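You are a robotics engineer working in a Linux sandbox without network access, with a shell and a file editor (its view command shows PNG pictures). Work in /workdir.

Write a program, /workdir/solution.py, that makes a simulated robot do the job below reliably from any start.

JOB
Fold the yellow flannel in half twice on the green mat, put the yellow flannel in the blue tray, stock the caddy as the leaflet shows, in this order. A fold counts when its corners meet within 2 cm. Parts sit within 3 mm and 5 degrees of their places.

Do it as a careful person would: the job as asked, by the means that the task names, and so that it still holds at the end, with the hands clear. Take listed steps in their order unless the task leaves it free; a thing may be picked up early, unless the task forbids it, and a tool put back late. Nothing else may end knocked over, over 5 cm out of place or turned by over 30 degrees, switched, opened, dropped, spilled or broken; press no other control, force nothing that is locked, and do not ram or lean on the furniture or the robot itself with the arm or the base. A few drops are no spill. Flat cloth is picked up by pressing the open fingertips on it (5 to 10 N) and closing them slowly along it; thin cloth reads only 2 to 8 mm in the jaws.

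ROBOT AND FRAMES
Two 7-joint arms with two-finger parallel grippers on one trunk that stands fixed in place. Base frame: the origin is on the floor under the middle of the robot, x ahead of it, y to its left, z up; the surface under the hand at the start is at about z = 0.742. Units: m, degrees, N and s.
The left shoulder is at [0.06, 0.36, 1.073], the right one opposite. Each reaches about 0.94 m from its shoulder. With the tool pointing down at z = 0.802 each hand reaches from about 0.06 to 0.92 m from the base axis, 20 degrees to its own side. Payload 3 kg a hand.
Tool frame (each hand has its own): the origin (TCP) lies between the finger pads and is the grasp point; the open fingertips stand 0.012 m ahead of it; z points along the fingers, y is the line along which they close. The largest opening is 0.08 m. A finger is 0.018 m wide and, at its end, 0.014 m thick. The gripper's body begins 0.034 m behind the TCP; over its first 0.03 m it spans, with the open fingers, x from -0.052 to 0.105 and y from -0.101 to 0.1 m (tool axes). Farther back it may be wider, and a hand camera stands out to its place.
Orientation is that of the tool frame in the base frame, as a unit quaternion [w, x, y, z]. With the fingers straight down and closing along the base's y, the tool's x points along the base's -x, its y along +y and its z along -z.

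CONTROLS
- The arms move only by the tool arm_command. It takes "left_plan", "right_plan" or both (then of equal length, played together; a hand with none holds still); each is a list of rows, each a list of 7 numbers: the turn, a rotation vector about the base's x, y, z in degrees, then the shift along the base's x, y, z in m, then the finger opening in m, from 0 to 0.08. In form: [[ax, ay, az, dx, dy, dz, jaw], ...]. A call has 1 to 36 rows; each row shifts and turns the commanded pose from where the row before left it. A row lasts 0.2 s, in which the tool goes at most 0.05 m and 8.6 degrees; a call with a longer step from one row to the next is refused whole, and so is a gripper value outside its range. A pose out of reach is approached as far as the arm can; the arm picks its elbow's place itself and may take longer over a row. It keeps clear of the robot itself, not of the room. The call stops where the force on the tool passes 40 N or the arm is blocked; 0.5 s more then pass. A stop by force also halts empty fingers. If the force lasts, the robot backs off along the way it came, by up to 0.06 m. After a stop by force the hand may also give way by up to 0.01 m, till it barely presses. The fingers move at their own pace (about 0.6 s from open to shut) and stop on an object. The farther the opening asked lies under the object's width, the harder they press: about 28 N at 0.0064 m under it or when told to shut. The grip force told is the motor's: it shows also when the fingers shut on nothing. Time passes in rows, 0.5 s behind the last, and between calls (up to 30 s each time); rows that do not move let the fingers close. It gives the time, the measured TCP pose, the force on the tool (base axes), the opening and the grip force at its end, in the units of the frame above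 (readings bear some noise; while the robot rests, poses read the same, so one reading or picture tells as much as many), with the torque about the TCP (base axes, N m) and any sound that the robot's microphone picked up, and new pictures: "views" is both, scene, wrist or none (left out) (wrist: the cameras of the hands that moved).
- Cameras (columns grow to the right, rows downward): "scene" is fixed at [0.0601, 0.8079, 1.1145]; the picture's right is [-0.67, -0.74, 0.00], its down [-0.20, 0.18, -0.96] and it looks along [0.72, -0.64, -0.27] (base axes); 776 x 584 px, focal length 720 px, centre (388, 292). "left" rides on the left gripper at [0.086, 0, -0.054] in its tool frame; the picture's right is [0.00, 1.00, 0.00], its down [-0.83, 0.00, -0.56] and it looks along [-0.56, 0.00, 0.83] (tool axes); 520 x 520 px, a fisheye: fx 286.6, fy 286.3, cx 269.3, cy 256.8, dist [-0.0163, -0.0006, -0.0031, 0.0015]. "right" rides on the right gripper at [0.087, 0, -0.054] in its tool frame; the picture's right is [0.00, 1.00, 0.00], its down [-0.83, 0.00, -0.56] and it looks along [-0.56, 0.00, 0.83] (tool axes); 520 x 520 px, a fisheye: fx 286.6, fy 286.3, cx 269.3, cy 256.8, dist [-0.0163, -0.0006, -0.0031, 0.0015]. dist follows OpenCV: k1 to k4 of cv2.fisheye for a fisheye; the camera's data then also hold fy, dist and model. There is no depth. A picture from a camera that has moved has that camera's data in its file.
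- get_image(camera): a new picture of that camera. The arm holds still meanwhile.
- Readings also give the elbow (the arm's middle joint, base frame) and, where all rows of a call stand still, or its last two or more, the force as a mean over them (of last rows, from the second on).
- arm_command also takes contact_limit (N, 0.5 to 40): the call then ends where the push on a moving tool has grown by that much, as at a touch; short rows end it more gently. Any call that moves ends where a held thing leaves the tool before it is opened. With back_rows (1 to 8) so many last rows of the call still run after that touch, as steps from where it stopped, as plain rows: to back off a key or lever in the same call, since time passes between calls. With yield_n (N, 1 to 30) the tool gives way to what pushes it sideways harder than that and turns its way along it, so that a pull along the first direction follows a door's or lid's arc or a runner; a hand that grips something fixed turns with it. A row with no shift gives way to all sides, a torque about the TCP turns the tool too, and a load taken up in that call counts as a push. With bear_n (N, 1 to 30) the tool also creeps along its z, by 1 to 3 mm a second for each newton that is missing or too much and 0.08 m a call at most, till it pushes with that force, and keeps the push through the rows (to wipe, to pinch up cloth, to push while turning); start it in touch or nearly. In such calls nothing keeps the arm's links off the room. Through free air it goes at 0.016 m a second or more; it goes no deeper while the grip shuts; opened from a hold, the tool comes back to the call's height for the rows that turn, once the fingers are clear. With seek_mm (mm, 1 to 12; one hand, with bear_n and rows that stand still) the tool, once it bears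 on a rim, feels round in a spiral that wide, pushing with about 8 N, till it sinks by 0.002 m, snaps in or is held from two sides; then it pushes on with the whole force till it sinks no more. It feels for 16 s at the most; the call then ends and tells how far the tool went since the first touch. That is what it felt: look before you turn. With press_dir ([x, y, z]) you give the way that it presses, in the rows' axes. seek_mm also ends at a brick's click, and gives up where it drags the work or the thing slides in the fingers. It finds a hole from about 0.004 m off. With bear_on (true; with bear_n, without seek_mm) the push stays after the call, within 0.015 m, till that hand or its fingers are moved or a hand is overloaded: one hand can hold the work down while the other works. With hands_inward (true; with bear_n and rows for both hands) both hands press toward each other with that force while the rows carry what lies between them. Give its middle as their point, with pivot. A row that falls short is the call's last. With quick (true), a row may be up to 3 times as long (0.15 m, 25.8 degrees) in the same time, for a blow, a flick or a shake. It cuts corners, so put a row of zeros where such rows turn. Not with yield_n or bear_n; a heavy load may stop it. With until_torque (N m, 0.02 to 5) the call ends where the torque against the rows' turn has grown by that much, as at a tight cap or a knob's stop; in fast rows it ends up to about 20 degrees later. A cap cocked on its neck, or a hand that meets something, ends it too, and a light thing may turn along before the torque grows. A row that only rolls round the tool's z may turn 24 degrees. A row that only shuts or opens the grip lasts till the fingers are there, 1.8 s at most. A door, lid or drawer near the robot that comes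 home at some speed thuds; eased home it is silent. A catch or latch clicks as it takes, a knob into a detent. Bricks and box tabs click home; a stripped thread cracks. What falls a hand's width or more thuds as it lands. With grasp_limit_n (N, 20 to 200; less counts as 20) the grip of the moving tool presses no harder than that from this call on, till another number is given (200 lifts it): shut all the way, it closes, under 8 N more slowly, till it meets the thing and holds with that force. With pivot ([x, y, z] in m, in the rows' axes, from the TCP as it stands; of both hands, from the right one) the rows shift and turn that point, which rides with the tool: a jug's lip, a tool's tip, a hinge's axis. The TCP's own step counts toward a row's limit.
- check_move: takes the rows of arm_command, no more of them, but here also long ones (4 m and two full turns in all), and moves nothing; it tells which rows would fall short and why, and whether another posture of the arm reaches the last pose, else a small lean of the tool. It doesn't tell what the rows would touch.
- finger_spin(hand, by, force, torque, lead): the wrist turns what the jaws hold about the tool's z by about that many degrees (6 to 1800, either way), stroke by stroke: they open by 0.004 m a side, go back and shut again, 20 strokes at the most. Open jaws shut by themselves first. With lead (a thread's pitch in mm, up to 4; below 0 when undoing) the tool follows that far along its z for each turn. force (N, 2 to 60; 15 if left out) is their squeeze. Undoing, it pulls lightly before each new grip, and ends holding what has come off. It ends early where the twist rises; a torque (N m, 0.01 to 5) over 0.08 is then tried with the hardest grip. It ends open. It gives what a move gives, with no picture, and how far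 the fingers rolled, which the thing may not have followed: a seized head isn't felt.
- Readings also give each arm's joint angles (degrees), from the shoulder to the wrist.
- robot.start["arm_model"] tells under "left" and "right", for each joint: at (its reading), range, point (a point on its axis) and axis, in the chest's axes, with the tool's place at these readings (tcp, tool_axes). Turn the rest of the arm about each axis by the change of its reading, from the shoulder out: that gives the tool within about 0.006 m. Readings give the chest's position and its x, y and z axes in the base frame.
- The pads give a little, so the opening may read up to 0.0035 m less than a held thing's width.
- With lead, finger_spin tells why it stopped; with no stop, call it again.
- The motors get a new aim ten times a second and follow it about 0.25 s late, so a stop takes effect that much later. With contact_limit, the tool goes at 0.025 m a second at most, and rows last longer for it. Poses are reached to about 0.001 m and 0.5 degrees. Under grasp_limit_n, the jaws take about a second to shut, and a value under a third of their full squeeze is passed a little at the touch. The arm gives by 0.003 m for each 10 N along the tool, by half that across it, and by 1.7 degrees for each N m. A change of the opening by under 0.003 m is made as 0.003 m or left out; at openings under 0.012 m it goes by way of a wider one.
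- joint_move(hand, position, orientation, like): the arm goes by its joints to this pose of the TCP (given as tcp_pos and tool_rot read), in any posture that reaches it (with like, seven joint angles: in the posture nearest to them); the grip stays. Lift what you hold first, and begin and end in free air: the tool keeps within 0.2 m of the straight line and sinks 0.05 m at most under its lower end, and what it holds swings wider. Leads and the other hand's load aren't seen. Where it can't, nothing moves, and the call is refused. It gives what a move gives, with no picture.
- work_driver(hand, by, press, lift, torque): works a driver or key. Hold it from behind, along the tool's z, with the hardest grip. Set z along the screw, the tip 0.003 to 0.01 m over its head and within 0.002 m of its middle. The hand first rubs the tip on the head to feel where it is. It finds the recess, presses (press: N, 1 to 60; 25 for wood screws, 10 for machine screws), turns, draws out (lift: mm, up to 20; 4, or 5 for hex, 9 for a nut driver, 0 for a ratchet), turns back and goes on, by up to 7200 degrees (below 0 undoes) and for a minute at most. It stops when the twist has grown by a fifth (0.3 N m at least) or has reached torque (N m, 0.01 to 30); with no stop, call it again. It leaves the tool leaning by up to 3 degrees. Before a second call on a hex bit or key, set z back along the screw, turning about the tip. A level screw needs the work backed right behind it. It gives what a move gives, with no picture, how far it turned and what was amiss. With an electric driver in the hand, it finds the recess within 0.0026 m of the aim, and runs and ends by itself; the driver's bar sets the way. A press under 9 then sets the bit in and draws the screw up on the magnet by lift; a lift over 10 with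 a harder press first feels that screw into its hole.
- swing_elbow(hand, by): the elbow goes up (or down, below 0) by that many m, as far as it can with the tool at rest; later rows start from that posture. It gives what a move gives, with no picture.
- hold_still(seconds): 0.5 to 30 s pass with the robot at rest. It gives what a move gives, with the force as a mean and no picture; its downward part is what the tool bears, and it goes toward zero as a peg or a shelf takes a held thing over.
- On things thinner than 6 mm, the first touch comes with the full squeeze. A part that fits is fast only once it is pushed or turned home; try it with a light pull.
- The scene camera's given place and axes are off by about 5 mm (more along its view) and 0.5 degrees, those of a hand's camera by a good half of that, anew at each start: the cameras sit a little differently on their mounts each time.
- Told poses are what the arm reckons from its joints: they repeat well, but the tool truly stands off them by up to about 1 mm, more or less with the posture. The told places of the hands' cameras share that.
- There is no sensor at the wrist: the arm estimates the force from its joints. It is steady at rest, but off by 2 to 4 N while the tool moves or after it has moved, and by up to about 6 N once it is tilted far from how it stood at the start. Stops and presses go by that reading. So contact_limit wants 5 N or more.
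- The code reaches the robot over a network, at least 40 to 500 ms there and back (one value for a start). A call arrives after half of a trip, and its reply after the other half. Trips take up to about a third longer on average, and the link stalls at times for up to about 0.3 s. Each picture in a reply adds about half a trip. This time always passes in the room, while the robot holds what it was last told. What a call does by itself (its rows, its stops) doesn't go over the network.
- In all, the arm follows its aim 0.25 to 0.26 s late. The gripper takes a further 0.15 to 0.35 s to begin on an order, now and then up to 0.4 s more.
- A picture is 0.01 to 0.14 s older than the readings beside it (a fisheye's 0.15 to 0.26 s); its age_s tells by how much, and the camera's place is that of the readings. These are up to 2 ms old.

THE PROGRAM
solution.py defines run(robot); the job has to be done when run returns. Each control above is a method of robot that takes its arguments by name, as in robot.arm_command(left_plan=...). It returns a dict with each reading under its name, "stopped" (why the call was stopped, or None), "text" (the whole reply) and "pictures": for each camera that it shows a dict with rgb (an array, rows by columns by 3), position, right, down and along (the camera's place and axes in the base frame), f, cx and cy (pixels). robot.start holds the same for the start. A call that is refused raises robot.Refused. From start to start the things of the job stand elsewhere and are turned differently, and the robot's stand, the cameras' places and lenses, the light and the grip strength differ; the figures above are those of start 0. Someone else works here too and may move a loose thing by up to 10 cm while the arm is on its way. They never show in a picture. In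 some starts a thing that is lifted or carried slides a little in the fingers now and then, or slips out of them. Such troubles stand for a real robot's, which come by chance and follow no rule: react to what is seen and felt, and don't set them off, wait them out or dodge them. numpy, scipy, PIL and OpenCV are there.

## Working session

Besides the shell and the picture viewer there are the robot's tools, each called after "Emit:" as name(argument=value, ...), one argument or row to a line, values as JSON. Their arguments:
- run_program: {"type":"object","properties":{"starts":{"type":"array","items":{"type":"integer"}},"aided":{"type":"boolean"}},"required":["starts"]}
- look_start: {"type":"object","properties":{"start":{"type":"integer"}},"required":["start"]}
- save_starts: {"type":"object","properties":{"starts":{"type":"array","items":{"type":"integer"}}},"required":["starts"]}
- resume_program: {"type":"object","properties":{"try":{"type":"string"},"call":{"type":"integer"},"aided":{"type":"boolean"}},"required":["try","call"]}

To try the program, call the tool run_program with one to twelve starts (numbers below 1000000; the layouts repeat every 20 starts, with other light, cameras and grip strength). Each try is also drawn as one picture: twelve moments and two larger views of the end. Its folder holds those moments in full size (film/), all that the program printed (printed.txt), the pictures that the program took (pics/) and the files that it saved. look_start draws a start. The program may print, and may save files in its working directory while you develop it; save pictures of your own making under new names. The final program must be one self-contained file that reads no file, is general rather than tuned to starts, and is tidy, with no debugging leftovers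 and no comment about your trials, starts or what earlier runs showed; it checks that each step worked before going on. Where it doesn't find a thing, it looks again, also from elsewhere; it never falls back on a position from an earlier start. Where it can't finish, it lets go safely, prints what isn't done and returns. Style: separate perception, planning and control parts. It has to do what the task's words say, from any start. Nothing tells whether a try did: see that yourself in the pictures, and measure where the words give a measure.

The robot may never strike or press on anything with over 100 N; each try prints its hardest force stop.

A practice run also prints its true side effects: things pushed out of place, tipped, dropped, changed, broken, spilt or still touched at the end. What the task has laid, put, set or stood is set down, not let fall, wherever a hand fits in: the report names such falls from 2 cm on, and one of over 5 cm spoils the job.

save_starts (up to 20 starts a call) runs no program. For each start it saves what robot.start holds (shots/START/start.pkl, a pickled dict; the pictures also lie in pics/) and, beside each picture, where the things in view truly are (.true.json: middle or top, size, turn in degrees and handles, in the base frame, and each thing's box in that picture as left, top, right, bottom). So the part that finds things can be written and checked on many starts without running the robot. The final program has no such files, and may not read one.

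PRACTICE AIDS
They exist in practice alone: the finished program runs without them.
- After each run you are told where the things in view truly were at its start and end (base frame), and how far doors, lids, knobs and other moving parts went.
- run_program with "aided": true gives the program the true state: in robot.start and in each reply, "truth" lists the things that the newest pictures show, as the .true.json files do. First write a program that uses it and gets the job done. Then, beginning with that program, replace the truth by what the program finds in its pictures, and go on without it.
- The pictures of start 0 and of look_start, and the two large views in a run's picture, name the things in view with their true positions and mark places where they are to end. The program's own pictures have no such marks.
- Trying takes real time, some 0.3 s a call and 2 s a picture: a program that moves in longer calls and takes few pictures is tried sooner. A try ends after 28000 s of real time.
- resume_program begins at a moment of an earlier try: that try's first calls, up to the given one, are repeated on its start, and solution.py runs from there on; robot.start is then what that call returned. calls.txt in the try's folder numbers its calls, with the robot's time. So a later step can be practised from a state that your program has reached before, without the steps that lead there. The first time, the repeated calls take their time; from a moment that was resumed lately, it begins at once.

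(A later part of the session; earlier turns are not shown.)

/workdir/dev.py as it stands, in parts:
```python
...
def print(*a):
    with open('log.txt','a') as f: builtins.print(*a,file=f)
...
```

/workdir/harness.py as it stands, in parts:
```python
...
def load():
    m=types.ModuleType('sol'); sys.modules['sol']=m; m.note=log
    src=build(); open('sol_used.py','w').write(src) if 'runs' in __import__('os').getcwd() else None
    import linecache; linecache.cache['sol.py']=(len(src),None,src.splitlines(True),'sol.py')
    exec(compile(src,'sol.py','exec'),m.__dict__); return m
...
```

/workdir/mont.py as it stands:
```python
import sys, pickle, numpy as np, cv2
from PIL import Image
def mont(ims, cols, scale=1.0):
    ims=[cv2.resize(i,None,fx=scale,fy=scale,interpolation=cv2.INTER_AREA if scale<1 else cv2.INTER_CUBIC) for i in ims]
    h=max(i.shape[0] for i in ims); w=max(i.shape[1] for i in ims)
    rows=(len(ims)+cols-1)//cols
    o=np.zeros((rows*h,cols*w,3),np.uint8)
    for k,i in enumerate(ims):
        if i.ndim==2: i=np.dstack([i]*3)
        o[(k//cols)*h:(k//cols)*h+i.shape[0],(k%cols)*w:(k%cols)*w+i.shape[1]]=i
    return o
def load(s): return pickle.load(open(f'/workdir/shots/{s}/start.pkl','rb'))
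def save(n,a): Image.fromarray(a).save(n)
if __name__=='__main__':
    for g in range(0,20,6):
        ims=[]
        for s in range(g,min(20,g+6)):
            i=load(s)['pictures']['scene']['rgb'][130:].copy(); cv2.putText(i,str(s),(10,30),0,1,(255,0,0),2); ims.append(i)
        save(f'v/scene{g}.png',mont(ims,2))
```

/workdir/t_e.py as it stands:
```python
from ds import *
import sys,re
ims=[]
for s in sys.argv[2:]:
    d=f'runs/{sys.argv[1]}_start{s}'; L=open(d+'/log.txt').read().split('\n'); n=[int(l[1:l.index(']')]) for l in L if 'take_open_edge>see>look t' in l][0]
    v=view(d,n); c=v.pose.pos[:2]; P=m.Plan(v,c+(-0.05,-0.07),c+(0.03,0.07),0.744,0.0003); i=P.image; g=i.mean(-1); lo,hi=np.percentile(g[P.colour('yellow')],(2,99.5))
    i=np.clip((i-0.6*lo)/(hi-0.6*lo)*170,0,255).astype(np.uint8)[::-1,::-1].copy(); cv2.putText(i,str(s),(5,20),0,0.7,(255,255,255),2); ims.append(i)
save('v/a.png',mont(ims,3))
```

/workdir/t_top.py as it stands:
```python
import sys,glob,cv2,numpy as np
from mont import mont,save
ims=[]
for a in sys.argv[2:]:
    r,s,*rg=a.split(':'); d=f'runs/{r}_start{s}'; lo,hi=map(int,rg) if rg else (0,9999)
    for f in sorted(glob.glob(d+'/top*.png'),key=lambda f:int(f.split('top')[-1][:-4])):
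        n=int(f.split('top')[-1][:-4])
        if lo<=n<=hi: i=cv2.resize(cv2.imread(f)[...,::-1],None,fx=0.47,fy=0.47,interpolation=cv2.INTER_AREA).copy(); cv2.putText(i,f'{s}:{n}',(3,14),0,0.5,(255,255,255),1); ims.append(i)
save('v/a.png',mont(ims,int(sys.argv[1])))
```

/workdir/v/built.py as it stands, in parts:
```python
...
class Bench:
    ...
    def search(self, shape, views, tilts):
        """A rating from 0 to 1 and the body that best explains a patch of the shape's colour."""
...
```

```bash
cd /workdir; cat src/f_arms.py; sed -n 1,132p src/a_base.py
```

```text
# ======================================================================================
# Control: moving the hands
# ======================================================================================

PARKED = {"left": Pose(np.array([0.48, 0.45, 1.03])), "right": Pose(np.array([0.48, -0.4, 1.03]))}
TRAVEL_Z = BENCH_Z + 0.18


class Arms:
    """Straight moves of one or both hands, their grips and their cameras."""

    ROWS, MOST_TURN = 36, 8.0

    def __init__(self, robot):
        self.robot = robot
        self.reading = robot.start
        self.jaw = {hand: 0.0 if self.reading[hand + "_gripper_force"] > 8 else JAW_MAX for hand in HANDS}
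        self.mounts = {hand: np.zeros(6) for hand in HANDS}

    def pose(self, hand):
        pos = np.array(self.reading[hand + "_tcp_pos"], float)
        w, x, y, z = self.reading[hand + "_tool_rot"]
        roll = self.reading[hand + "_joint angles"][6] * (1 if hand == "left" else -1)
        return Pose.from_rotation(pos, Rotation.from_quat([x, y, z, w]), bearing(hand, pos) + roll)

    def width(self, hand):
        return float(self.reading[hand + "_gripper_width"])

    def force(self, hand):
        return np.array(self.reading.get(hand + "_mean force", self.reading[hand + "_ft_force"]), float)

    def torque(self, hand):
        return np.array(self.reading[hand + "_torque"], float)

    def look(self, hand):
        """A picture from a hand's camera, taken once the arm has settled."""
        self.wait(0.5)
        view = View(self.robot.get_image(camera=hand)["pictures"][hand]).remounted(self.mounts[hand])
        pose = self.pose(hand)
        for finger in fingers_at(round(self.width(hand), 3), 0.0015).solids:
            view.cover(pose.pos + finger.corners @ pose.axes.T)
        return view

    def wait(self, seconds):
        self.reading = self.robot.hold_still(seconds=seconds)

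    def play(self, rows, **options):
        """Send rows (hand -> list); returns why the call was stopped, or None."""
        plans = {hand + "_plan": [[float(v) for v in row] for row in plan] for hand, plan in rows.items()}
        try:
            self.reading = self.robot.arm_command(**plans, **options)
        except self.robot.Refused as refusal:
            raise Trouble(f"a move was refused: {refusal}") from refusal
        self.jaw.update({hand: float(plan[-1][6]) for hand, plan in rows.items()})
        return self.reading["stopped"]

    def row(self, hand, start, goal):
        return [*(goal.rotation * start.rotation.inv()).as_rotvec(degrees=True), *(goal.pos - start.pos), self.jaw[hand]]

    def rows_along(self, paths, speed):
        """Rows that take the hands through their waypoints in step, at this speed in m/s."""
        now = {hand: self.pose(hand) for hand in paths}
        rows = {hand: [] for hand in paths}
        for goals in zip(*paths.values()):
            legs = {hand: (now[hand], goal) for hand, goal in zip(paths, goals)}
            count = max(max(np.linalg.norm(b.pos - a.pos) / (0.2 * speed),
                            np.hypot(b.yaw - a.yaw, 1.2 * np.linalg.norm(b.lean - a.lean)) / self.MOST_TURN)
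                        for a, b in legs.values())
            count = max(1, int(np.ceil(count)))
            for hand, (a, b) in legs.items():
                poses = [a.blend(b, k / count) for k in range(count + 1)]
                rows[hand] += [self.row(hand, p, q) for p, q in zip(poses, poses[1:])]
                now[hand] = b
        return rows

    def head_for(self, speed=0.22, **paths):
        """Move hands (left=, right=: a pose or a list of as many); returns why they did not arrive, or None."""
        paths = {hand: path if isinstance(path, list) else [path] for hand, path in paths.items()}
        for _ in range(2):
            rows = self.rows_along(paths, speed)
            for first in range(0, len(next(iter(rows.values()))), self.ROWS):
                stopped = self.play({hand: plan[first:first + self.ROWS] for hand, plan in rows.items()})
                if stopped:
                    return stopped
            paths = {hand: path[-1:] for hand, path in paths.items()}
            short = {hand: np.linalg.norm(self.pose(hand).pos - path[0].pos) for hand, path in paths.items()}
            hand = max(short, key=short.get)
            if short[hand] < 0.012:
                return None
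            if short[hand] > 0.04 or np.linalg.norm(self.force(hand)) > 7:
                break
        return f"the {hand} hand fell short of {np.round(paths[hand][0].pos, 3)}"

    def move(self, speed=0.22, **paths):
        """As head_for, where the hands have to arrive."""
        hindrance = self.head_for(speed, **paths)
        if hindrance:
            raise Trouble(hindrance)

    def way_to(self, hand, goal):
        """A path that stays above all that stands on the bench."""
        start = self.pose(hand)
        return [start.raised(max(TRAVEL_Z - start.pos[2], 0)), goal.raised(max(TRAVEL_Z - goal.pos[2], 0)), goal]

    def park(self, hand):
        """Take a hand up and out to its side; returns why it did not arrive, or None."""
        if np.linalg.norm(self.pose(hand).pos - PARKED[hand].pos) < 0.02:
            return None
        return self.head_for(**{hand: [eased(hand, pose) for pose in self.way_to(hand, PARKED[hand])]})

    def possible(self, **paths):
        """Whether the arms can follow these paths (as for move) without falling short."""
        plans = {}
        for hand, path in paths.items():
            poses = [self.pose(hand)] + (path if isinstance(path, list) else [path])
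            steps = [a.blend(b, share) for a, b in zip(poses, poses[1:]) for share in (0, 0.5)] + poses[-1:]
            plans[hand + "_plan"] = [[float(v) for v in self.row(hand, p, q)] for p, q in zip(steps, steps[1:])]
        try:
            verdict = self.robot.check_move(**plans)["text"]
        except self.robot.Refused:
            return False
        note("check", verdict[:150]) if "fall short" in verdict else None
        return "fall short" not in verdict

    def first_possible(self, choices):
        """The first of some sets of paths (hand -> path) that the arms can follow."""
        for paths in choices:
            if self.possible(**paths):
                return paths
        raise Trouble("the arms find no way")

    def press(self, hands, force, rows):
        """Bear down with the hands where they are."""
        self.play({hand: [[0] * 6 + [self.jaw[hand]]] * rows for hand in hands}, bear_n=force, press_dir=DOWN)

    def grip(self, **jaws):
        """Open or shut hands (left=, right=: the opening) where they are."""
        self.play({hand: [[0] * 6 + [jaw]] for hand, jaw in jaws.items()})


"""Fold the flannel twice on the mat, lay it in the tray, then stock the polishing caddy.

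The file has four parts: geometry, perception, planning and control; run() is at the end.
Lengths are in metres, angles in degrees, all places in the robot's base frame.
"""
import copy
import itertools
from dataclasses import dataclass, field, replace
from functools import cached_property, lru_cache

import cv2
import numpy as np
from scipy import ndimage, optimize, spatial
from scipy.spatial.transform import Rotation

# ======================================================================================
# Geometry
# ======================================================================================

HANDS = ("left", "right")
SHOULDER = {"left": np.array([0.06, 0.36, 1.073]), "right": np.array([0.06, -0.36, 1.073])}
WRIST_BEHIND, WRIST_ASIDE = 0.207, 0.088    # the wrist's centre as seen from the TCP
EASY_STRETCH, FULL_STRETCH = 0.700, 0.713   # shoulder to wrist: with room to spare, and at most
TIP_AHEAD, FINGER_HALF_WIDTH, JAW_MAX = 0.012, 0.009, 0.08
FINGERS_DOWN = Rotation.from_matrix(np.diag([-1.0, 1.0, -1.0]))
MAT_Z, BENCH_Z = 0.742, 0.740
UP, DOWN = np.array([0.0, 0.0, 1.0]), [0.0, 0.0, -1.0]


class Trouble(Exception):
    """A step did not work out; the message says how."""


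def unit(v):
    v = np.asarray(v, float)
    return v / max(np.linalg.norm(v), 1e-12)


def heading(angle):
    return np.array([np.cos(np.radians(angle)), np.sin(np.radians(angle))])


def angle_of(v):
    return float(np.degrees(np.arctan2(v[1], v[0])))


def wrap(angle, period=360.0):
    return (angle + period / 2) % period - period / 2


def left_of(v):
    return np.array([-v[1], v[0]])


def at(xy, z):
    return np.array([xy[0], xy[1], z], float)


def turn2d(angle):
    return np.column_stack([heading(angle), left_of(heading(angle))])


@dataclass(frozen=True, eq=False)
class Pose:
    """A hand's pose: turned by yaw about the vertical, then leant so that the fingers point
    along the level vector lean, by as many degrees as it is long. At yaw 0 the fingers close
    along y and the camera is on the robot's side. Yaw is not wrapped: it follows the wrist."""
    pos: np.ndarray
    yaw: float = 0.0
    lean: np.ndarray = field(default_factory=lambda: np.zeros(2))

    @cached_property
    def rotation(self):
        leaning = Rotation.from_rotvec([self.lean[1], -self.lean[0], 0], degrees=True)
        return leaning * Rotation.from_euler("z", self.yaw, degrees=True) * FINGERS_DOWN

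    @cached_property
    def axes(self):
        return self.rotation.as_matrix()

    @staticmethod
    def from_rotation(pos, rotation, near_yaw):
        fingers = rotation.as_matrix()[:, 2]
        lean = unit(fingers[:2]) * np.degrees(np.arccos(np.clip(-fingers[2], -1, 1)))
        rest = rotation.as_matrix().T @ Pose(pos, 0.0, lean).axes
        yaw = np.degrees(np.arctan2(rest[1, 0], rest[0, 0]))
        return Pose(np.asarray(pos, float), near_yaw + wrap(yaw - near_yaw), lean)

    def shifted(self, by):
        return replace(self, pos=self.pos + by)

    def raised(self, by):
        return self.shifted(by * UP)

    def blend(self, other, share):
        return Pose(self.pos + share * (other.pos - self.pos), self.yaw + share * (other.yaw - self.yaw),
                    self.lean + share * (other.lean - self.lean))


def bearing(hand, pos):
    """The direction from the hand's shoulder to a place."""
    return angle_of(np.asarray(pos)[:2] - SHOULDER[hand][:2])


def wrist_centre(hand, pose):
    """Where the arm's wrist is for this pose, with the elbow up."""
    fingers = pose.axes[:, 2]
    flange = pose.pos - WRIST_BEHIND * fingers
    span = SHOULDER[hand] - flange
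    return flange + WRIST_ASIDE * unit(span - (span @ fingers) * fingers)


def stretch(hand, pose):
    """How far from the shoulder the wrist must be for this pose."""
    return np.linalg.norm(wrist_centre(hand, pose) - SHOULDER[hand])


def eased(hand, pose, most=60):
    """The pose, leant further away from the shoulder just as far as the arm's reach asks."""
    away = heading(bearing(hand, pose.pos))
    for tilt in range(0, most + 1, 2):
        leant = replace(pose, lean=pose.lean + tilt * away)
        if stretch(hand, leant) < EASY_STRETCH + 0.005:
            break
    return leant


def reaching(hand, pos, yaw=0.0, most=60):
    """The most upright pose that the arm reaches at pos."""
    return eased(hand, Pose(np.asarray(pos, float), yaw), most)
```

```bash
cd /workdir; f(){ grep -A$3 -E "^\[$2\]" runs/062_start$1/log.txt | sed -E "s/\{'bear_n[^}]*\}/BEAR/" | cut -c1-330; }; echo 147; f 147 210 9; echo 157; f 157 159 26; echo 158; f 158 412 22;  echo 148; f 148 152 8
```

```text
147
[210] fold_second>take_open_edge>pinch t=459.8 r=8   l:[0.6307, -0.1128, 0.7672] F[1.5, -0.9, 0.7] T[0.2, 0.25, -0.19] w0.0025 g44.0 r-0.11
[211] take_open_edge>move>head_for t=460.8 r=6   l:[0.6305, -0.1127, 0.7726] F[1.4, -2.0, 1.3] T[0.38, 0.2, -0.17] w0.0025 g44.1 r-0.11
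[212] take_open_edge>look>wait t=462.0 r=7 {'seconds': 0.5} 
[213] fold_second>take_open_edge>look t= r=3 {'camera': 'left'}  [[0.623, 0.031, 0.744], [0.622, -0.253, 0.745], [0.621, -0.258, 0.743], [0.622, 0.03, 0.743]] 0.47
mat shows -0.28505194
[214] touch_down>move>head_for t=465.0 r=15   r:[0.7769, -0.1131, 0.7741] F[2.7, 0.4, -0.4] T[-0.09, 0.53, -0.05] w0.0395 g0.1 r0.0
[215] touch_down>move>head_for t=465.9 r=5   r:[0.777, -0.1133, 0.7744] F[2.8, 0.5, -0.2] T[-0.1, 0.54, -0.06] w0.0395 g0.0 r0.0
redo the right hand fell short of [ 0.777 -0.113  0.762]
[216] fold_and_stow>put_down>grip t=467.2 r=6   r:[0.7771, -0.1133, 0.7744] F[2.8, 0.5, -0.4] T[-0.09, 0.54, -0.06] w0.0504 g0.1 r0.0
[217] fold_and_stow>put_down>head_for t=473.1 r=31   r:[0.572, -0.4773, 1.0025] F[2.1, 0.6, -1.4] T[-0.09, 0.54, 0.03] w0.0504 g0.0 r-0.11
157
[159] fold_second>take_open_edge>pinch t=309.2 r=15   l:[0.6233, -0.0563, 0.7653] F[0.3, 0.8, -0.8] T[-0.01, -0.04, 0.0] w0.004 g11.5 r0.14
[160] take_open_edge>move>head_for t=310.0 r=7   l:[0.6234, -0.0563, 0.7702] F[0.1, 0.1, -0.7] T[0.06, -0.12, -0.03] w0.004 g11.3 r0.14
[161] take_open_edge>look>wait t=311.1 r=7 {'seconds': 0.5} 
[162] fold_second>take_open_edge>look t= r=3 {'camera': 'left'}  [[0.619, 0.086, 0.75], [0.621, 0.086, 0.748], [0.619, -0.199, 0.743], [0.619, -0.197, 0.746]] 0.47
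mat shows -0.22949505
[163] touch_down>move>head_for t=315.0 r=26   r:[0.7678, -0.0559, 0.7621] F[0.1, -0.2, 0.3] T[-0.13, -0.05, -0.02] w0.0396 g0.1 r0.11
[164] pinch>touch_down>press t=316.8 r=7 BEAR  r:[0.7674, -0.0561, 0.7602] F[0.2, -0.8, 1.1] T[-0.04, 0.06, 0.01] w0.0386 g0.0 r0.11
[165] fold_and_stow>fold_second>pinch t=318.2 r=3 BEAR  r:[0.7676, -0.0561, 0.7591] F[-0.5, -0.2, 1.0] T[-0.21, 0.11, 0.1] w0.0347 g0.1 r0.11
[166] fold_and_stow>fold_second>pinch t=321.0 r=7   r:[0.7671, -0.0565, 0.7715] F[-1.4, -1.0, -1.1] T[-0.05, -0.11, -0.08] w0.0 g30.5 r0.23
pinch False
[167] fold_second>let_go>grip t=322.2 r=5   r:[0.767, -0.0563, 0.7716] F[-1.4, -1.1, -1.4] T[0.09, -0.08, 0.04] w0.0502 g0.0 r0.11
[168] let_go>move>head_for t=323.1 r=3   r:[0.7669, -0.057, 0.8317] F[0.3, -1.5, -0.1] T[0.11, -0.02, 0.18] w0.0502 g0.0 r0.11
[169] touch_down>move>head_for t=324.5 r=7   r:[0.7652, -0.0555, 0.7672] F[-1.2, 0.7, 0.0] T[-0.23, -0.04, 0.17] w0.0393 g0.1 r0.11
[170] pinch>touch_down>press t=325.3 r=6 BEAR  r:[0.7649, -0.0557, 0.7649] F[-0.6, 1.2, 0.3] T[-0.33, 0.18, 0.17] w0.0393 g0.1 r0.11
[171] fold_second>pinch>level t=326.1 r=4 BEAR  r:[0.765, -0.0556, 0.7642] F[-0.8, 1.5, 0.5] T[-0.3, 0.07, 0.19] w0.0393 g0.0 r0.11
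[172] fold_second>pinch>level t=326.9 r=5 BEAR  r:[0.7648, -0.0555, 0.763] F[-0.5, 1.0, 0.5] T[-0.25, -0.08, 0.17] w0.0393 g0.0 r0.57
[173] fold_second>pinch>level t=327.7 r=4 BEAR  r:[0.7649, -0.0556, 0.7631] F[-0.6, 1.1, 0.6] T[-0.25, -0.1, 0.16] w0.0393 g0.1 r0.46
[174] fold_and_stow>fold_second>pinch t=329.1 r=8 BEAR  r:[0.7649, -0.0555, 0.7622] F[-0.4, 0.8, 0.2] T[-0.24, -0.05, 0.08] w0.0343 g0.0 r0.57
[175] fold_and_stow>fold_second>pinch t=331.1 r=10   r:[0.7649, -0.0558, 0.775] F[-1.8, -1.2, -0.8] T[0.02, -0.16, -0.1] w0.0 g27.8 r0.46
pinch False
[176] fold_second>let_go>grip t=332.5 r=7   r:[0.7648, -0.0557, 0.7748] F[-1.9, -1.2, -0.8] T[0.01, -0.17, -0.08] w0.0502 g0.0 r0.46
[177] let_go>move>head_for t=333.5 r=5   r:[0.7649, -0.0563, 0.8351] F[-0.4, 0.3, -0.6] T[0.02, -0.1, -0.03] w0.0502 g0.0 r0.57
[178] touch_down>move>head_for t=334.9 r=9   r:[0.7693, -0.0548, 0.762] F[-0.2, -0.8, 1.8] T[0.05, -0.04, 0.22] w0.0393 g0.0 r0.12
[179] pinch>touch_down>press t=335.9 r=4 BEAR  r:[0.7695, -0.0555, 0.7587] F[0.9, -1.5, 2.2] T[0.07, 0.17, 0.18] w0.0393 g0.0 r0.12
[180] fold_and_stow>fold_second>pinch t=337.3 r=3 BEAR  r:[0.7696, -0.0554, 0.7575] F[0.6, -1.7, 2.3] T[0.02, 0.04, 0.1] w0.0333 g0.0 r0.12
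[181] fold_and_stow>fold_second>pinch t=339.3 r=6   r:[0.7697, -0.0554, 0.7705] F[-0.4, -1.0, 0.0] T[-0.05, 0.12, -0.19] w0.0 g30.1 r0.12
pinch False
158
[412] lay_in_tray>see>look t= r=2 {'camera': 'right'}  [[0.586, 0.128, 0.743], [0.592, 0.117, 0.748], [0.582, 0.128, 0.749], [0.585, 0.118, 0.743]] 0.26
[413] touch_down>move>head_for t=829.2 r=5   r:[0.7251, -0.0121, 0.7573] F[3.0, -0.7, -1.4] T[0.25, 0.41, -0.02] w0.0637 g0.0 r-0.15
[414] squeeze_corner>touch_down>press t=831.1 r=6 BEAR  r:[0.7259, -0.0113, 0.7542] F[-0.9, -1.1, 5.1] T[0.24, 0.11, -0.07] w0.0634 g0.1 r0.0
[415] fold_and_stow>lay_in_tray>squeeze_corner t=832.2 r=2   r:[0.7258, -0.0115, 0.7542] F[2.2, 0.3, 3.0] T[0.13, 0.27, -0.05] w0.0634 g0.0 r0.0
[416] fold_and_stow>lay_in_tray>squeeze_corner t=834.3 r=10  STOP stopped in row 8 (right hand): the force on the tool passed its limit at 40 N (the reading r:[0.7252, -0.0126, 0.7541] F[2.6, -3.7, 0.9] T[0.51, 0.51, 0.01] w0.0032 g26.6 r0.0
[417] fold_and_stow>lay_in_tray>squeeze_corner t=836.8 r=12   r:[0.7256, -0.012, 0.7543] F[2.6, -2.0, -0.5] T[0.37, 0.32, 0.01] w0.0032 g26.9 r-0.04
[418] squeeze_corner>move>head_for t=837.7 r=4   r:[0.7251, -0.0122, 0.7617] F[2.5, -3.0, -0.1] T[0.5, 0.33, -0.01] w0.0032 g27.2 r-0.15
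[419] fold_and_stow>lay_in_tray>head_for t=843.5 r=30   r:[0.7829, -0.3808, 0.7646] F[4.8, -1.5, -0.4] T[0.3, 0.51, -0.06] w0.0029 g26.5 r0.2
[420] fold_and_stow>lay_in_tray>grip t=844.8 r=6   r:[0.7829, -0.3808, 0.7645] F[4.1, -1.6, -0.1] T[0.31, 0.43, -0.01] w0.0299 g0.1 r0.2
STAGE tray
[421] see_tray>move>head_for t=847.6 r=12   r:[0.737, -0.2798, 0.9425] F[3.1, 0.2, 1.1] T[0.03, 0.44, 0.01] w0.05 g0.1 r0.0
[422] see_tray>look>wait t=848.8 r=4 {'seconds': 0.5} 
[423] lay_in_tray>see_tray>look t= r=2 {'camera': 'right'}  [[0.68, -0.326, 0.747], [0.729, -0.368, 0.753], [0.706, -0.371, 0.745], [0.689, -0.324, 0.745]] 0.2
box [0.16, 0.1639] -4.3943 0.8752 0.8386
redo the flannel does not lie folded in the tray
[424] fold_and_stow>put_down>grip t=850.8 r=2   l:[0.5223, 0.355, 1.0019] F[0.6, 0.2, 1.0] T[0.05, 0.11, 0.04] w0.05 g0.1 r0.23
[425] fold_and_stow>put_down>head_for t=851.9 r=1   l:[0.5223, 0.355, 1.0019] F[0.5, 0.2, 0.9] T[0.07, 0.11, 0.04] w0.05 g0.1 r0.23
[426] fold_and_stow>put_down>grip t=852.7 r=1   r:[0.7372, -0.2799, 0.9424] F[3.4, 0.2, 0.8] T[0.04, 0.46, 0.02] w0.05 g0.1 r0.0
[427] fold_and_stow>put_down>head_for t=854.8 r=2   r:[0.522, -0.3632, 1.0015] F[2.4, -2.4, 1.6] T[0.27, 0.28, 0.06] w0.05 g0.0 r0.0
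[428] survey>move>head_for t=858.8 r=4   l:[0.5207, 0.3551, 1.0022] F[1.1, -0.3, 0.9] T[0.18, 0.15, -0.04] w0.0799 g0.1 r-0.23 r:[0.6626, -0.0058, 1.0034] F[2.9, -1.1, -1.8] T[0.17, 0.43, -0.03] w0.0799 g0.0 r0.11
[429] see>look>wait t=859.9 r=1 {'seconds': 0.5} 
[430] survey>see>look t= r=2 {'camera': 'right'}  [[0.68, -0.326, 0.747], [0.729, -0.368, 0.753], [0.706, -0.371, 0.745], [0.689, -0.324, 0.745]] 0.2
open 0.2121
148
[152] touch_down>move>head_for t=334.1 r=3   r:[0.7295, -0.1134, 0.7572] F[0.9, 0.1, -0.2] T[0.05, 0.14, 0.05] w0.0637 g0.1 r0.04
[153] squeeze_corner>touch_down>press t=336.2 r=2 BEAR  r:[0.7297, -0.1137, 0.7545] F[-1.1, -0.8, 4.9] T[0.12, 0.17, 0.1] w0.0637 g0.4 r0.0
[154] fold_and_stow>lay_in_tray>squeeze_corner t=337.5 r=1   r:[0.7298, -0.1135, 0.7545] F[1.1, 0.5, 2.6] T[0.05, 0.2, 0.09] w0.0637 g0.1 r0.0
[155] fold_and_stow>lay_in_tray>squeeze_corner t=338.9 r=4  STOP stopped in row 3 (right hand): the force on the tool passed its limit at 40 N (the reading r:[0.7301, -0.1142, 0.7544] F[-0.1, -1.0, 2.3] T[0.21, 0.09, 0.01] w0.0374 g0.0 r0.0
[156] fold_and_stow>lay_in_tray>squeeze_corner t=342.4 r=15   r:[0.7302, -0.1133, 0.7544] F[0.7, -0.1, -0.8] T[0.16, 0.17, 0.03] w0.0035 g27.7 r-0.04
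[157] squeeze_corner>move>head_for t=343.4 r=5   r:[0.73, -0.1132, 0.762] F[0.1, -1.3, 0.5] T[0.16, 0.12, 0.09] w0.0035 g27.9 r-0.04
[158] fold_and_stow>lay_in_tray>head_for t=349.5 r=32   r:[0.7826, -0.4803, 0.7649] F[1.4, 1.3, -0.1] T[0.01, 0.22, 0.03] w0.0032 g28.4 r-0.01
[159] fold_and_stow>lay_in_tray>grip t=351.0 r=5   r:[0.7822, -0.4798, 0.764] F[1.3, 1.3, -0.2] T[0.06, 0.14, 0.05] w0.0301 g0.2 r-0.01
STAGE tray
```

```bash
cd /workdir; python3 t_top.py 6 062:147:190:480 062:158:170:490
```

```text
(no output)
```

View /workdir/v/a.png

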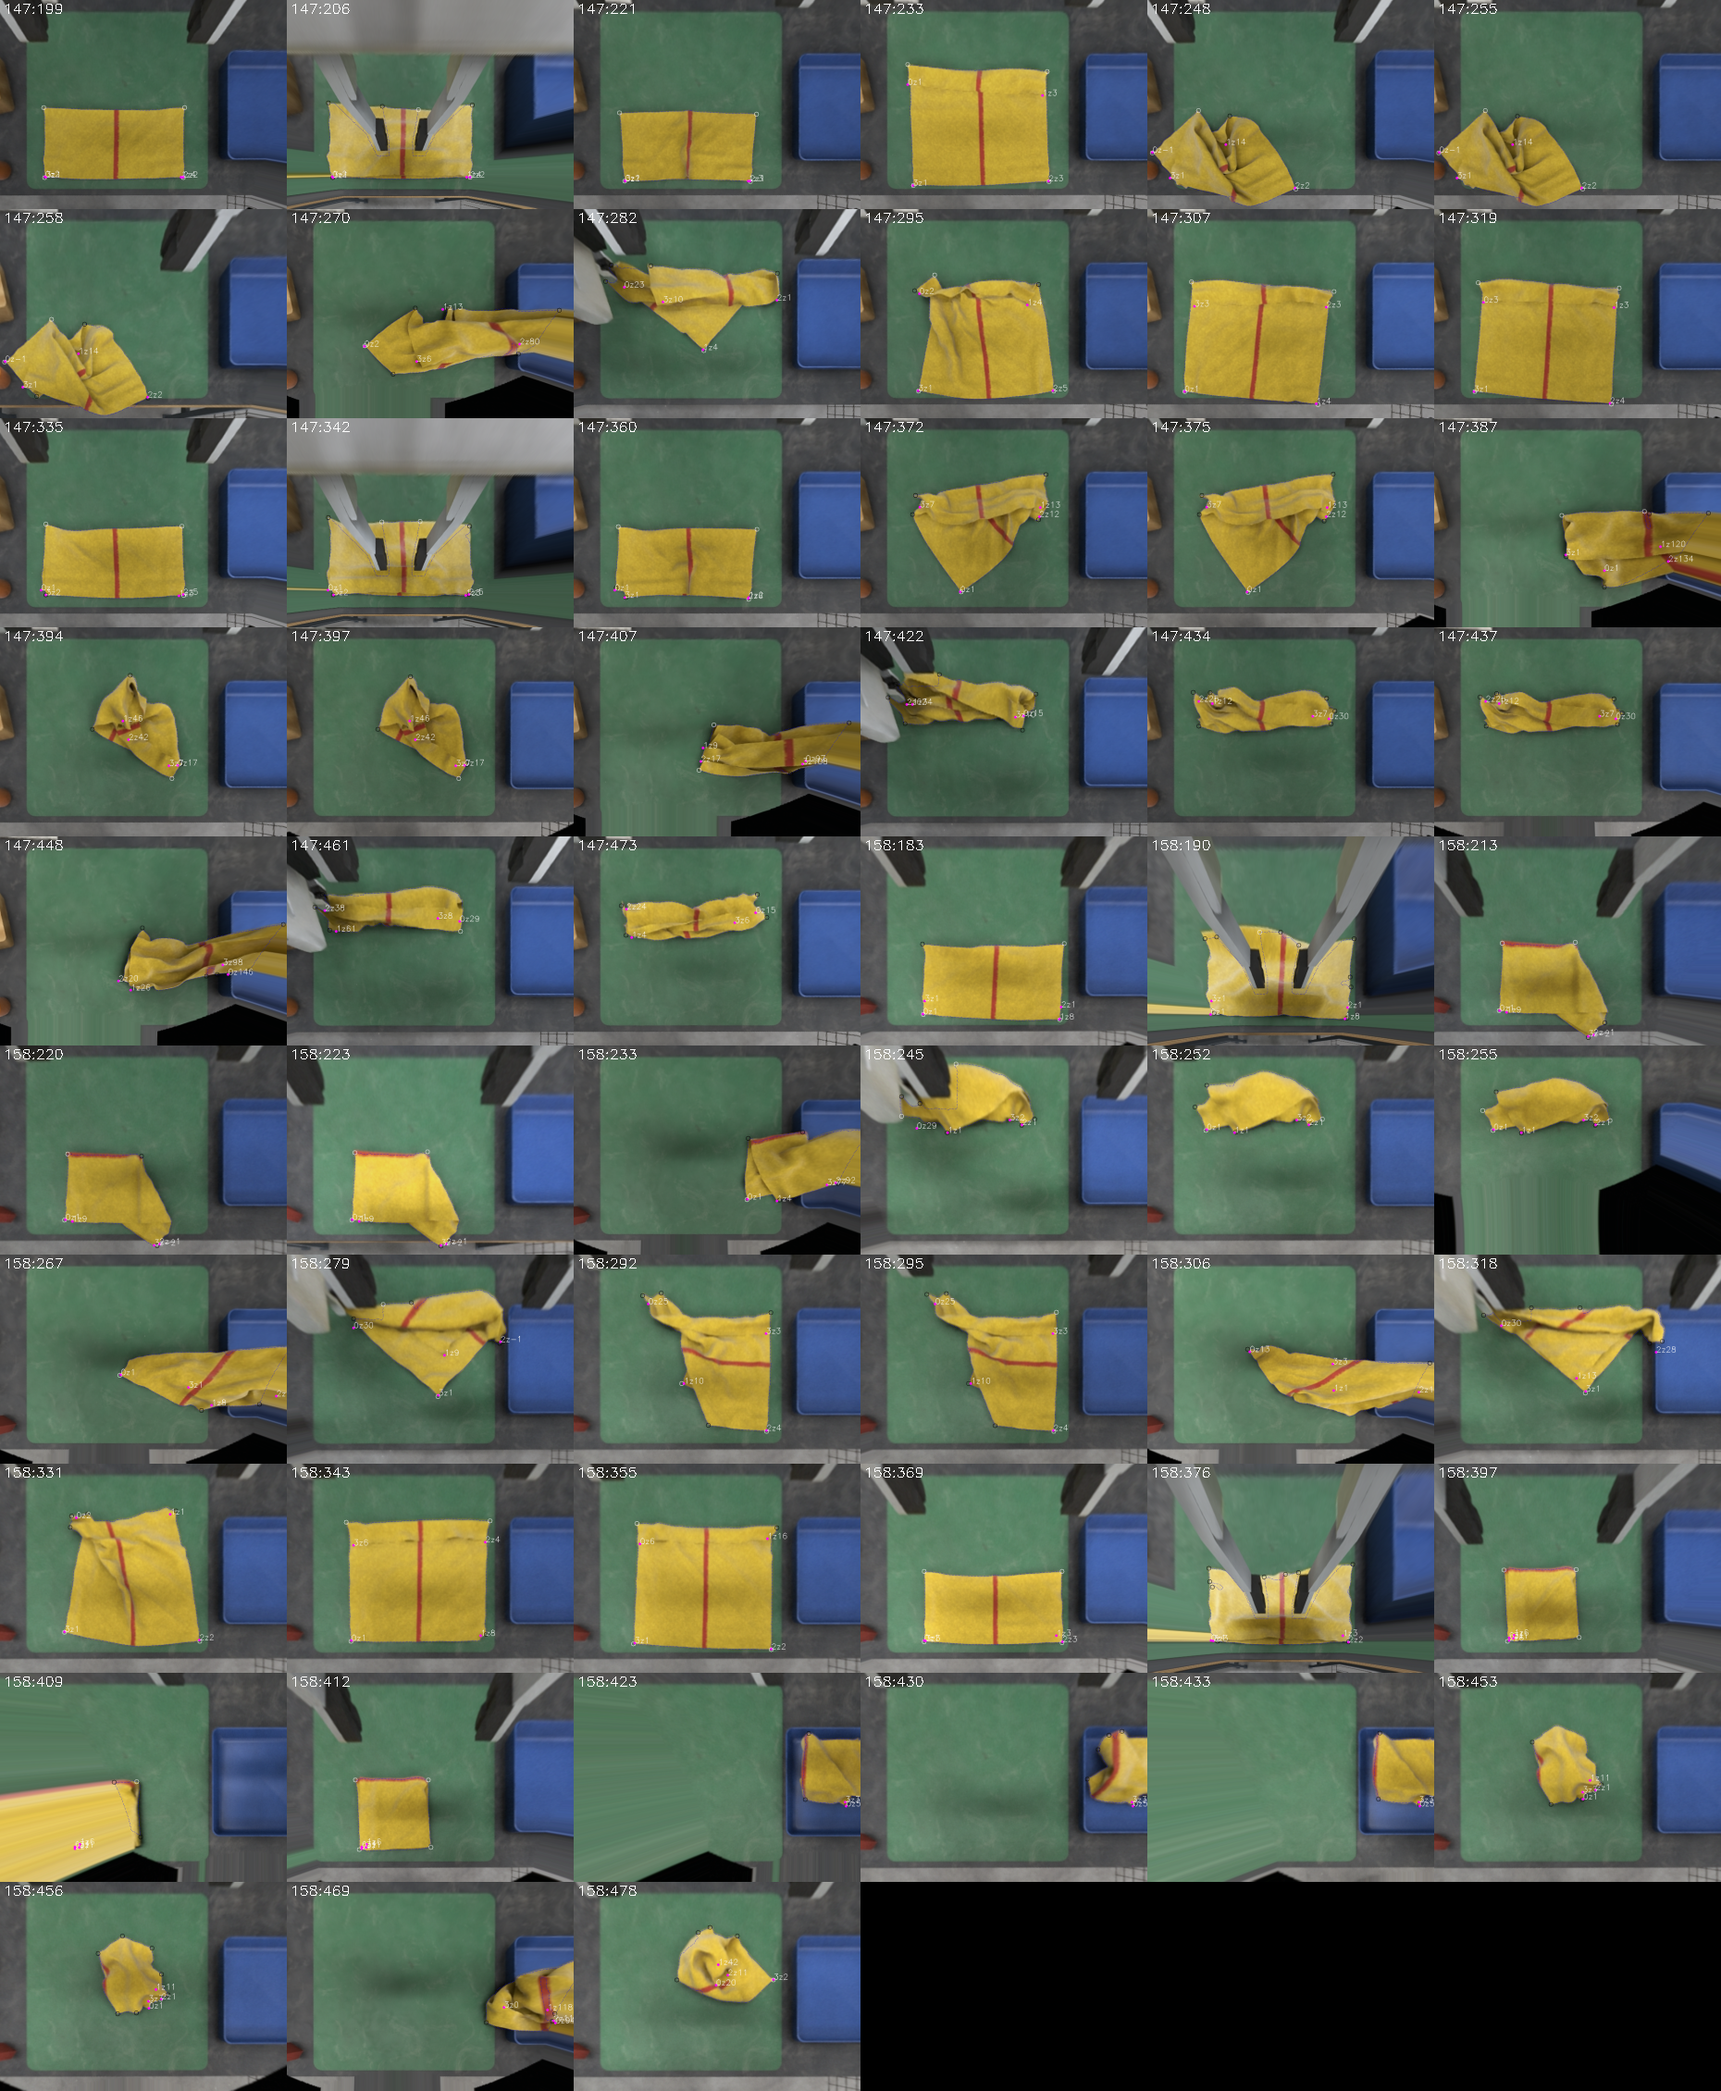

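```bash
cd /workdir; ls runs/062_start147 | grep -v -E '^(c[0-9]|top)'; grep -E '^ *(213|214|215)\b' runs/062_start147/calls.txt | cut -c1-700; grep -E '^ *(163|164|165|169|170)\b' runs/062_start157/calls.txt | cut -c1-500; python3 - <<'E'
import json
for f in ('runs/062_start147/c213_left.json','runs/062_start157/c162_left.json','runs/062_start157/c227_left.json','runs/062_start158/c383_left.json'):
    try: print(json.load(open(f))['pose'])
    except Exception as e: print(e)
E
cat kin.py | head -60
```

```text
calls.txt
film
film.png
log.txt
pics
printed.txt
sol_used.py
solution.py
213 462.2 s get_image
214 465.0 s arm_command
215 465.9 s arm_command
163 315.0 s arm_command
164 316.8 s arm_command
165 318.2 s arm_command
169 324.5 s arm_command
170 325.3 s arm_command
{'left_tcp_pos': [0.6305, -0.1128, 0.7726], 'left_tool_rot': [0.21, 0.0, 0.978, -0.001], 'left_ft_force': [1.4, -1.9, 1.4], 'left_mean force': [1.47, -1.92, 1.26], 'left_torque': [0.38, 0.2, -0.17], 'left_gripper_width': 0.0025, 'left_gripper_force': 43.7, 'left_joint angles': [50.3, 53.0, -11.7, 90.7, -21.1, 20.6, 63.3], 'left_elbow': [0.2651, 0.1389, 1.1991]}
{'left_tcp_pos': [0.6235, -0.0565, 0.7705], 'left_tool_rot': [0.21, 0.001, 0.978, 0.001], 'left_ft_force': [0.1, 0.1, -0.6], 'left_mean force': [0.09, 0.12, -0.55], 'left_torque': [0.06, -0.11, -0.02], 'left_gripper_width': 0.004, 'left_gripper_force': 10.9, 'left_joint angles': [41.1, 47.2, -5.9, 100.4, -38.4, 16.6, 73.2], 'left_elbow': [0.282, 0.177, 1.2268]}
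{'left_tcp_pos': [0.6211, -0.0578, 0.7709], 'left_tool_rot': [0.211, -0.001, 0.977, 0.0], 'left_ft_force': [-1.1, 1.4, -1.5], 'left_mean force': [-1.09, 1.43, -1.43], 'left_torque': [0.05, -0.17, -0.09], 'left_gripper_width': 0.003, 'left_gripper_force': 39.1, 'left_joint angles': [47.7, 47.6, -12.4, 101.8, -27.9, 14.1, 67.0], 'left_elbow': [0.2671, 0.1591, 1.2271]}
{'left_tcp_pos': [0.5748, -0.0054, 0.7723], 'left_tool_rot': [0.208, 0.0, 0.978, -0.001], 'left_ft_force': [1.5, 0.5, 0.5], 'left_mean force': [1.55, 0.55, 0.45], 'left_torque': [0.01, 0.32, -0.21], 'left_gripper_width': 0.0032, 'left_gripper_force': 26.4, 'left_joint angles': [21.8, 40.3, 11.6, 112.1, -71.9, 19.9, 96.4], 'left_elbow': [0.301, 0.2461, 1.2622]}
import pickle,numpy as np,harness
from scipy.spatial.transform import Rotation as R
m=harness.load()
M=pickle.load(open('/workdir/shots/16/start.pkl','rb'))['arm_model']
def fk(h,q):
    a=M[h]; Rm=np.eye(3); t=np.zeros(3); P=[];A=[]
    for k in range(7):
        p=np.array(a['point'][k]); ax=np.array(a['axis'][k]); ax/=np.linalg.norm(ax)
        P.append(Rm@p+t); A.append(Rm@ax)
        r=R.from_rotvec(ax*np.radians(q[k]-a['at'][k])).as_matrix()
        t=t+Rm@(p-r@p); Rm=Rm@r
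    o=np.array([0,0,1.073])
    return Rm@a['tcp']+t+o,Rm@np.array(a['tool_axes']).T,np.array(P)+o,np.array(A)
def ik(h,pose,q,pull=None,gain=0.0,it=30):
    q=np.array(q,float); lim=np.array(M[h]['range'])
    for _ in range(it):
        x,Rm,P,A=fk(h,q)
        e=np.r_[pose.pos-x,0.3*R.from_matrix(pose.axes@Rm.T).as_rotvec()]
        J=np.vstack([np.cross(A,x-P).T,0.3*A.T])
        Ji=J.T@np.linalg.inv(J@J.T+1e-4*np.eye(6)); d=Ji@e
        if pull is not None: d+=(np.eye(7)-Ji@J)@np.radians(np.array(pull)-q)*gain
        q=np.clip(q+np.degrees(np.clip(d,-.2,.2)),lim[:,0],lim[:,1])
    return q,np.linalg.norm(e),P[3]
if __name__=='__main__':
    print(fk('right',[100.5,80.9,-56.0,139.7,164.9,36.6,10.9])[0])
    for h,ys,yaws in(('right',(-0.28,0.0),(-90,90)),('left',(-0.28,0.0),(-90,90)),('right',(0.15,-0.12),(90,-90)),('left',(-0.33,-0.06),(-90,90))):
      for L in ((45,0),(40,20 if h=='right' else -20),(35,0)):
        print(h,ys,L)
        q=M[h]['at']; a=m.Pose(np.array([0.55,ys[0],0.95])); q,_,_=ik(h,a,q)
        b=m.Pose(np.array([0.54,ys[0],0.755]),yaws[0],np.array(L,float))
        for s in np.linspace(0,1,20): q,e,el=ik(h,a.blend(b,s),q,it=5)
        for ang in range(0,181,10):
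            p=m.Pose(np.array([0.54,np.mean(ys)+(ys[0]-np.mean(ys))*np.cos(np.radians(ang)),0.755+0.125*np.sin(np.radians(ang))]),yaws[0]+(yaws[1]-yaws[0])*ang/180,np.array(L,float))
            q,e,el=ik(h,p,q,it=8)
            if ang%90==0: print('   ',np.round(q),round(e,3),np.round(el,2))
```

```bash
cd /workdir; cat > t_off.py <<'E'
import glob,re,sys,numpy as np,json
for d in sorted(sum([glob.glob(f'runs/{r}*') for r in sys.argv[1:]],[])):
    seq=None
    def show():
        if not seq or len(seq)<2: return
        C0,C1=seq[0][1],seq[1][1]; o=np.argsort(C0[:,1]); pairs=[]
        for a,b in(o[:2],o[2:]):
            if (C1-C0)[a,0]<(C1-C0)[b,0]: a,b=b,a
            pairs.append((a,b))   # upper, lower
        out=[]
        for tag,C in seq:
            if tag in('fold2','tray'):
                g=np.linalg.norm(C[:,None]-C[None],axis=-1).max()*1000
                out.append(f"{tag} {g:.0f} "+' '.join(str(np.round((C[k]-C.mean(0))[:2]*1000).astype(int).tolist()).replace(' ','') for p in pairs for k in p)*(tag=='fold2'))
            else: out.append(tag+' '+' '.join('%d/%d'%tuple(np.round((C[a]-C[b])[:2]*1000)) for a,b in pairs))
        print(d[5:].replace('start',''),' | '.join(out))
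    st=''
    for l in open(d+'/log.txt'):
        if l.startswith('STAGE'): st=l.split()[1]
        mm=re.search(r'(\[\[.*\]\]) ([\d.]+)\s*$',l)
        if l.startswith('[') and mm:
            C=np.array(json.loads(mm[1]))
            if st=='first': show(); seq=[('fold1',C)]
            elif st=='second' and seq: seq.append(('fold2',C))
            elif st=='tray' and seq: seq.append(('tray',C))
            elif 'take_open_edge>see' in l: seq.append(('push',C))
            elif 'take_open_edge>look' in l: seq.append(('held',C))
            st=''
    show()
E
python3 t_off.py 062 057; python3 t_e.py 062 141 142 143 144 146 147 148 153 157 158 159
```

```text
057_0 fold1 1/-2 1/1 | push 1/-4 2/2 | held 1/-3 2/2 | fold2 12 [0,8] [-3,-5] [-3,-2] [6,-2] | tray 11 
057_10 fold1 -1/-5 2/-1 | push -1/-8 2/2 | held -1/-6 3/1 | fold2 15 [-1,7] [-2,0] [-4,-2] [6,-6] | tray 13 
057_12 fold1 0/-3 1/-1 | push 0/-6 3/2 | push -2/-3 3/3 | held -2/-3 1/-2 | fold2 22 [2,13] [-5,-6] [-2,4] [3,-9] | tray 19 
057_14 fold1 -1/-1 -1/-4 | push -1/1 -1/-8 | held -3/3 1/-5 | fold2 67 [-13,12] [-17,12] [39,-25] [-8,3] | tray 65 
057_15 fold1 0/-1 0/3 | push 0/-4 1/8 | held 1/-1 -2/2 | fold2 29 [-7,11] [-5,8] [6,-5] [6,-15]
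057_18 fold1 -1/-7 5/-11 | push -1/-11 5/-11 | held -2/-7 6/-11
057_5 fold1 -1/7 2/-2 | push 0/10 3/0 | held 2/6 4/1 | fold2 8 [1,-3] [-2,3] [-2,1] [4,-2] | tray 13 
057_6 fold1 -1/0 1/-3 | push -1/3 2/1 | held 0/0 2/1 | fold2 19 [-5,-7] [3,10] [0,1] [3,-4] | tray 15 
057_7 fold1 0/-5 0/-2 | push 0/-8 2/3 | held -1/-7 0/-1 | fold2 52 [-12,11] [-5,7] [-13,-3] [32,-15] | tray 54 
057_9 fold1 0/3 -1/-3 | push 1/0 -1/-7 | push 1/0 3/-2 | held 1/0 2/-2 | fold2 54 [-16,5] [-17,-25] [17,5] [17,16]
062_141 fold1 0/-5 1/-2 | push 0/-7 1/0 | held -2/-5 1/0 | fold2 9 [-2,3] [1,-1] [-5,-1] [4,-1] | tray 13 
062_141 fold1 1/0 0/-4 | push 2/-2 0/-5
062_141 fold1 -2/-4 2/-1 | push -2/-5 2/1 | held 4/-14 11/14 | push 4/-14 11/15 | held 4/-17 12/16 | fold2 19 [-7,-1] [4,1] [-6,-5] [11,4]
062_142 fold1 1/-3 -2/2 | push 1/-5 -1/4 | held 1/-3 -1/1 | fold2 8 [-1,2] [0,2] [-4,-1] [4,-2] | tray 8 
062_143 fold1 2/-3 1/-8 | push 2/-1 2/-10 | held 1/0 2/-8 | fold2 18 [-3,-5] [-1,4] [3,-8] [1,10] | tray 17 
062_144 fold1 1/2 0/0 | push 3/5 1/3 | held 3/3 0/1 | fold2 22 [-4,-7] [-1,13] [-2,-2] [6,-4] | tray 18 
062_146 fold1 0/-7 -4/-3 | push 0/-9 -4/-1
062_146 fold1 1/-4 -14/-5 | push 1/-6 -14/-4
062_146 fold1 0/0 -2/-1 | push 1/-2 -2/-3 | held 2/-1 -2/-2 | fold2 13 [-6,-1] [-4,-3] [5,-1] [4,4] | tray 12 
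062_147 fold1 0/-3 -2/-3 | push 0/-1 -2/-5
062_147 fold1 0/-5 1/2 | push 0/-8 2/2 | held -1/-5 1/1
062_147 fold1 -3/10 -11/-11 | push -2/7 -11/-13 | held 2/-1 -17/-23
062_148 fold1 -1/-4 1/-3 | push -1/-6 2/0 | held -2/-5 1/-6 | fold2 10 [1,5] [0,-3] [-1,1] [1,-4] | tray 9 
062_150 fold1 -2/-8 1/-2 | push -2/-10 1/-3 | held -3/-9 2/-1
062_150 fold1 -9/-12 -27/-11 | push -8/-11 -27/-15 | held -25/4 -33/-26
062_153 fold1 0/-4 0/-3 | push 0/-7 0/0 | held -1/-4 2/-1 | fold2 13 [1,8] [-2,-3] [0,1] [1,-5] | tray 12 
062_157 fold1 -2/2 2/-3 | push -1/5 2/0 | held 0/2 2/0
062_157 fold1 0/0 2/-5 | push 0/-1 2/-7 | held 2/-2 2/-7 | fold2 16 [-3,3] [-1,-6] [6,-6] [-1,8] | tray 16 
062_158 fold1 -28/4 30/-4 | push -26/6 31/-2 | held -32/18 44/15 | fold2 223 [26,93] [-26,-107] [-29,-95] [30,109]
062_158 fold1 14/14 -1/-3 | push 15/13 -1/-5 | held 18/11 0/-4 | fold2 16 [6,-6] [-6,5] [-1,-5] [0,5] | tray 65 
062_159 fold1 0/-1 0/-2 | push 0/-4 0/-5
062_159 fold1 1/-3 -2/0 | push 1/-5 -2/-2
062_159 fold1 -1/-2 2/-1 | push 0/-6 2/1 | held 0/-3 3/0 | fold2 9 [-1,2] [-2,-2] [-1,-1] [5,2] | tray 8 
```

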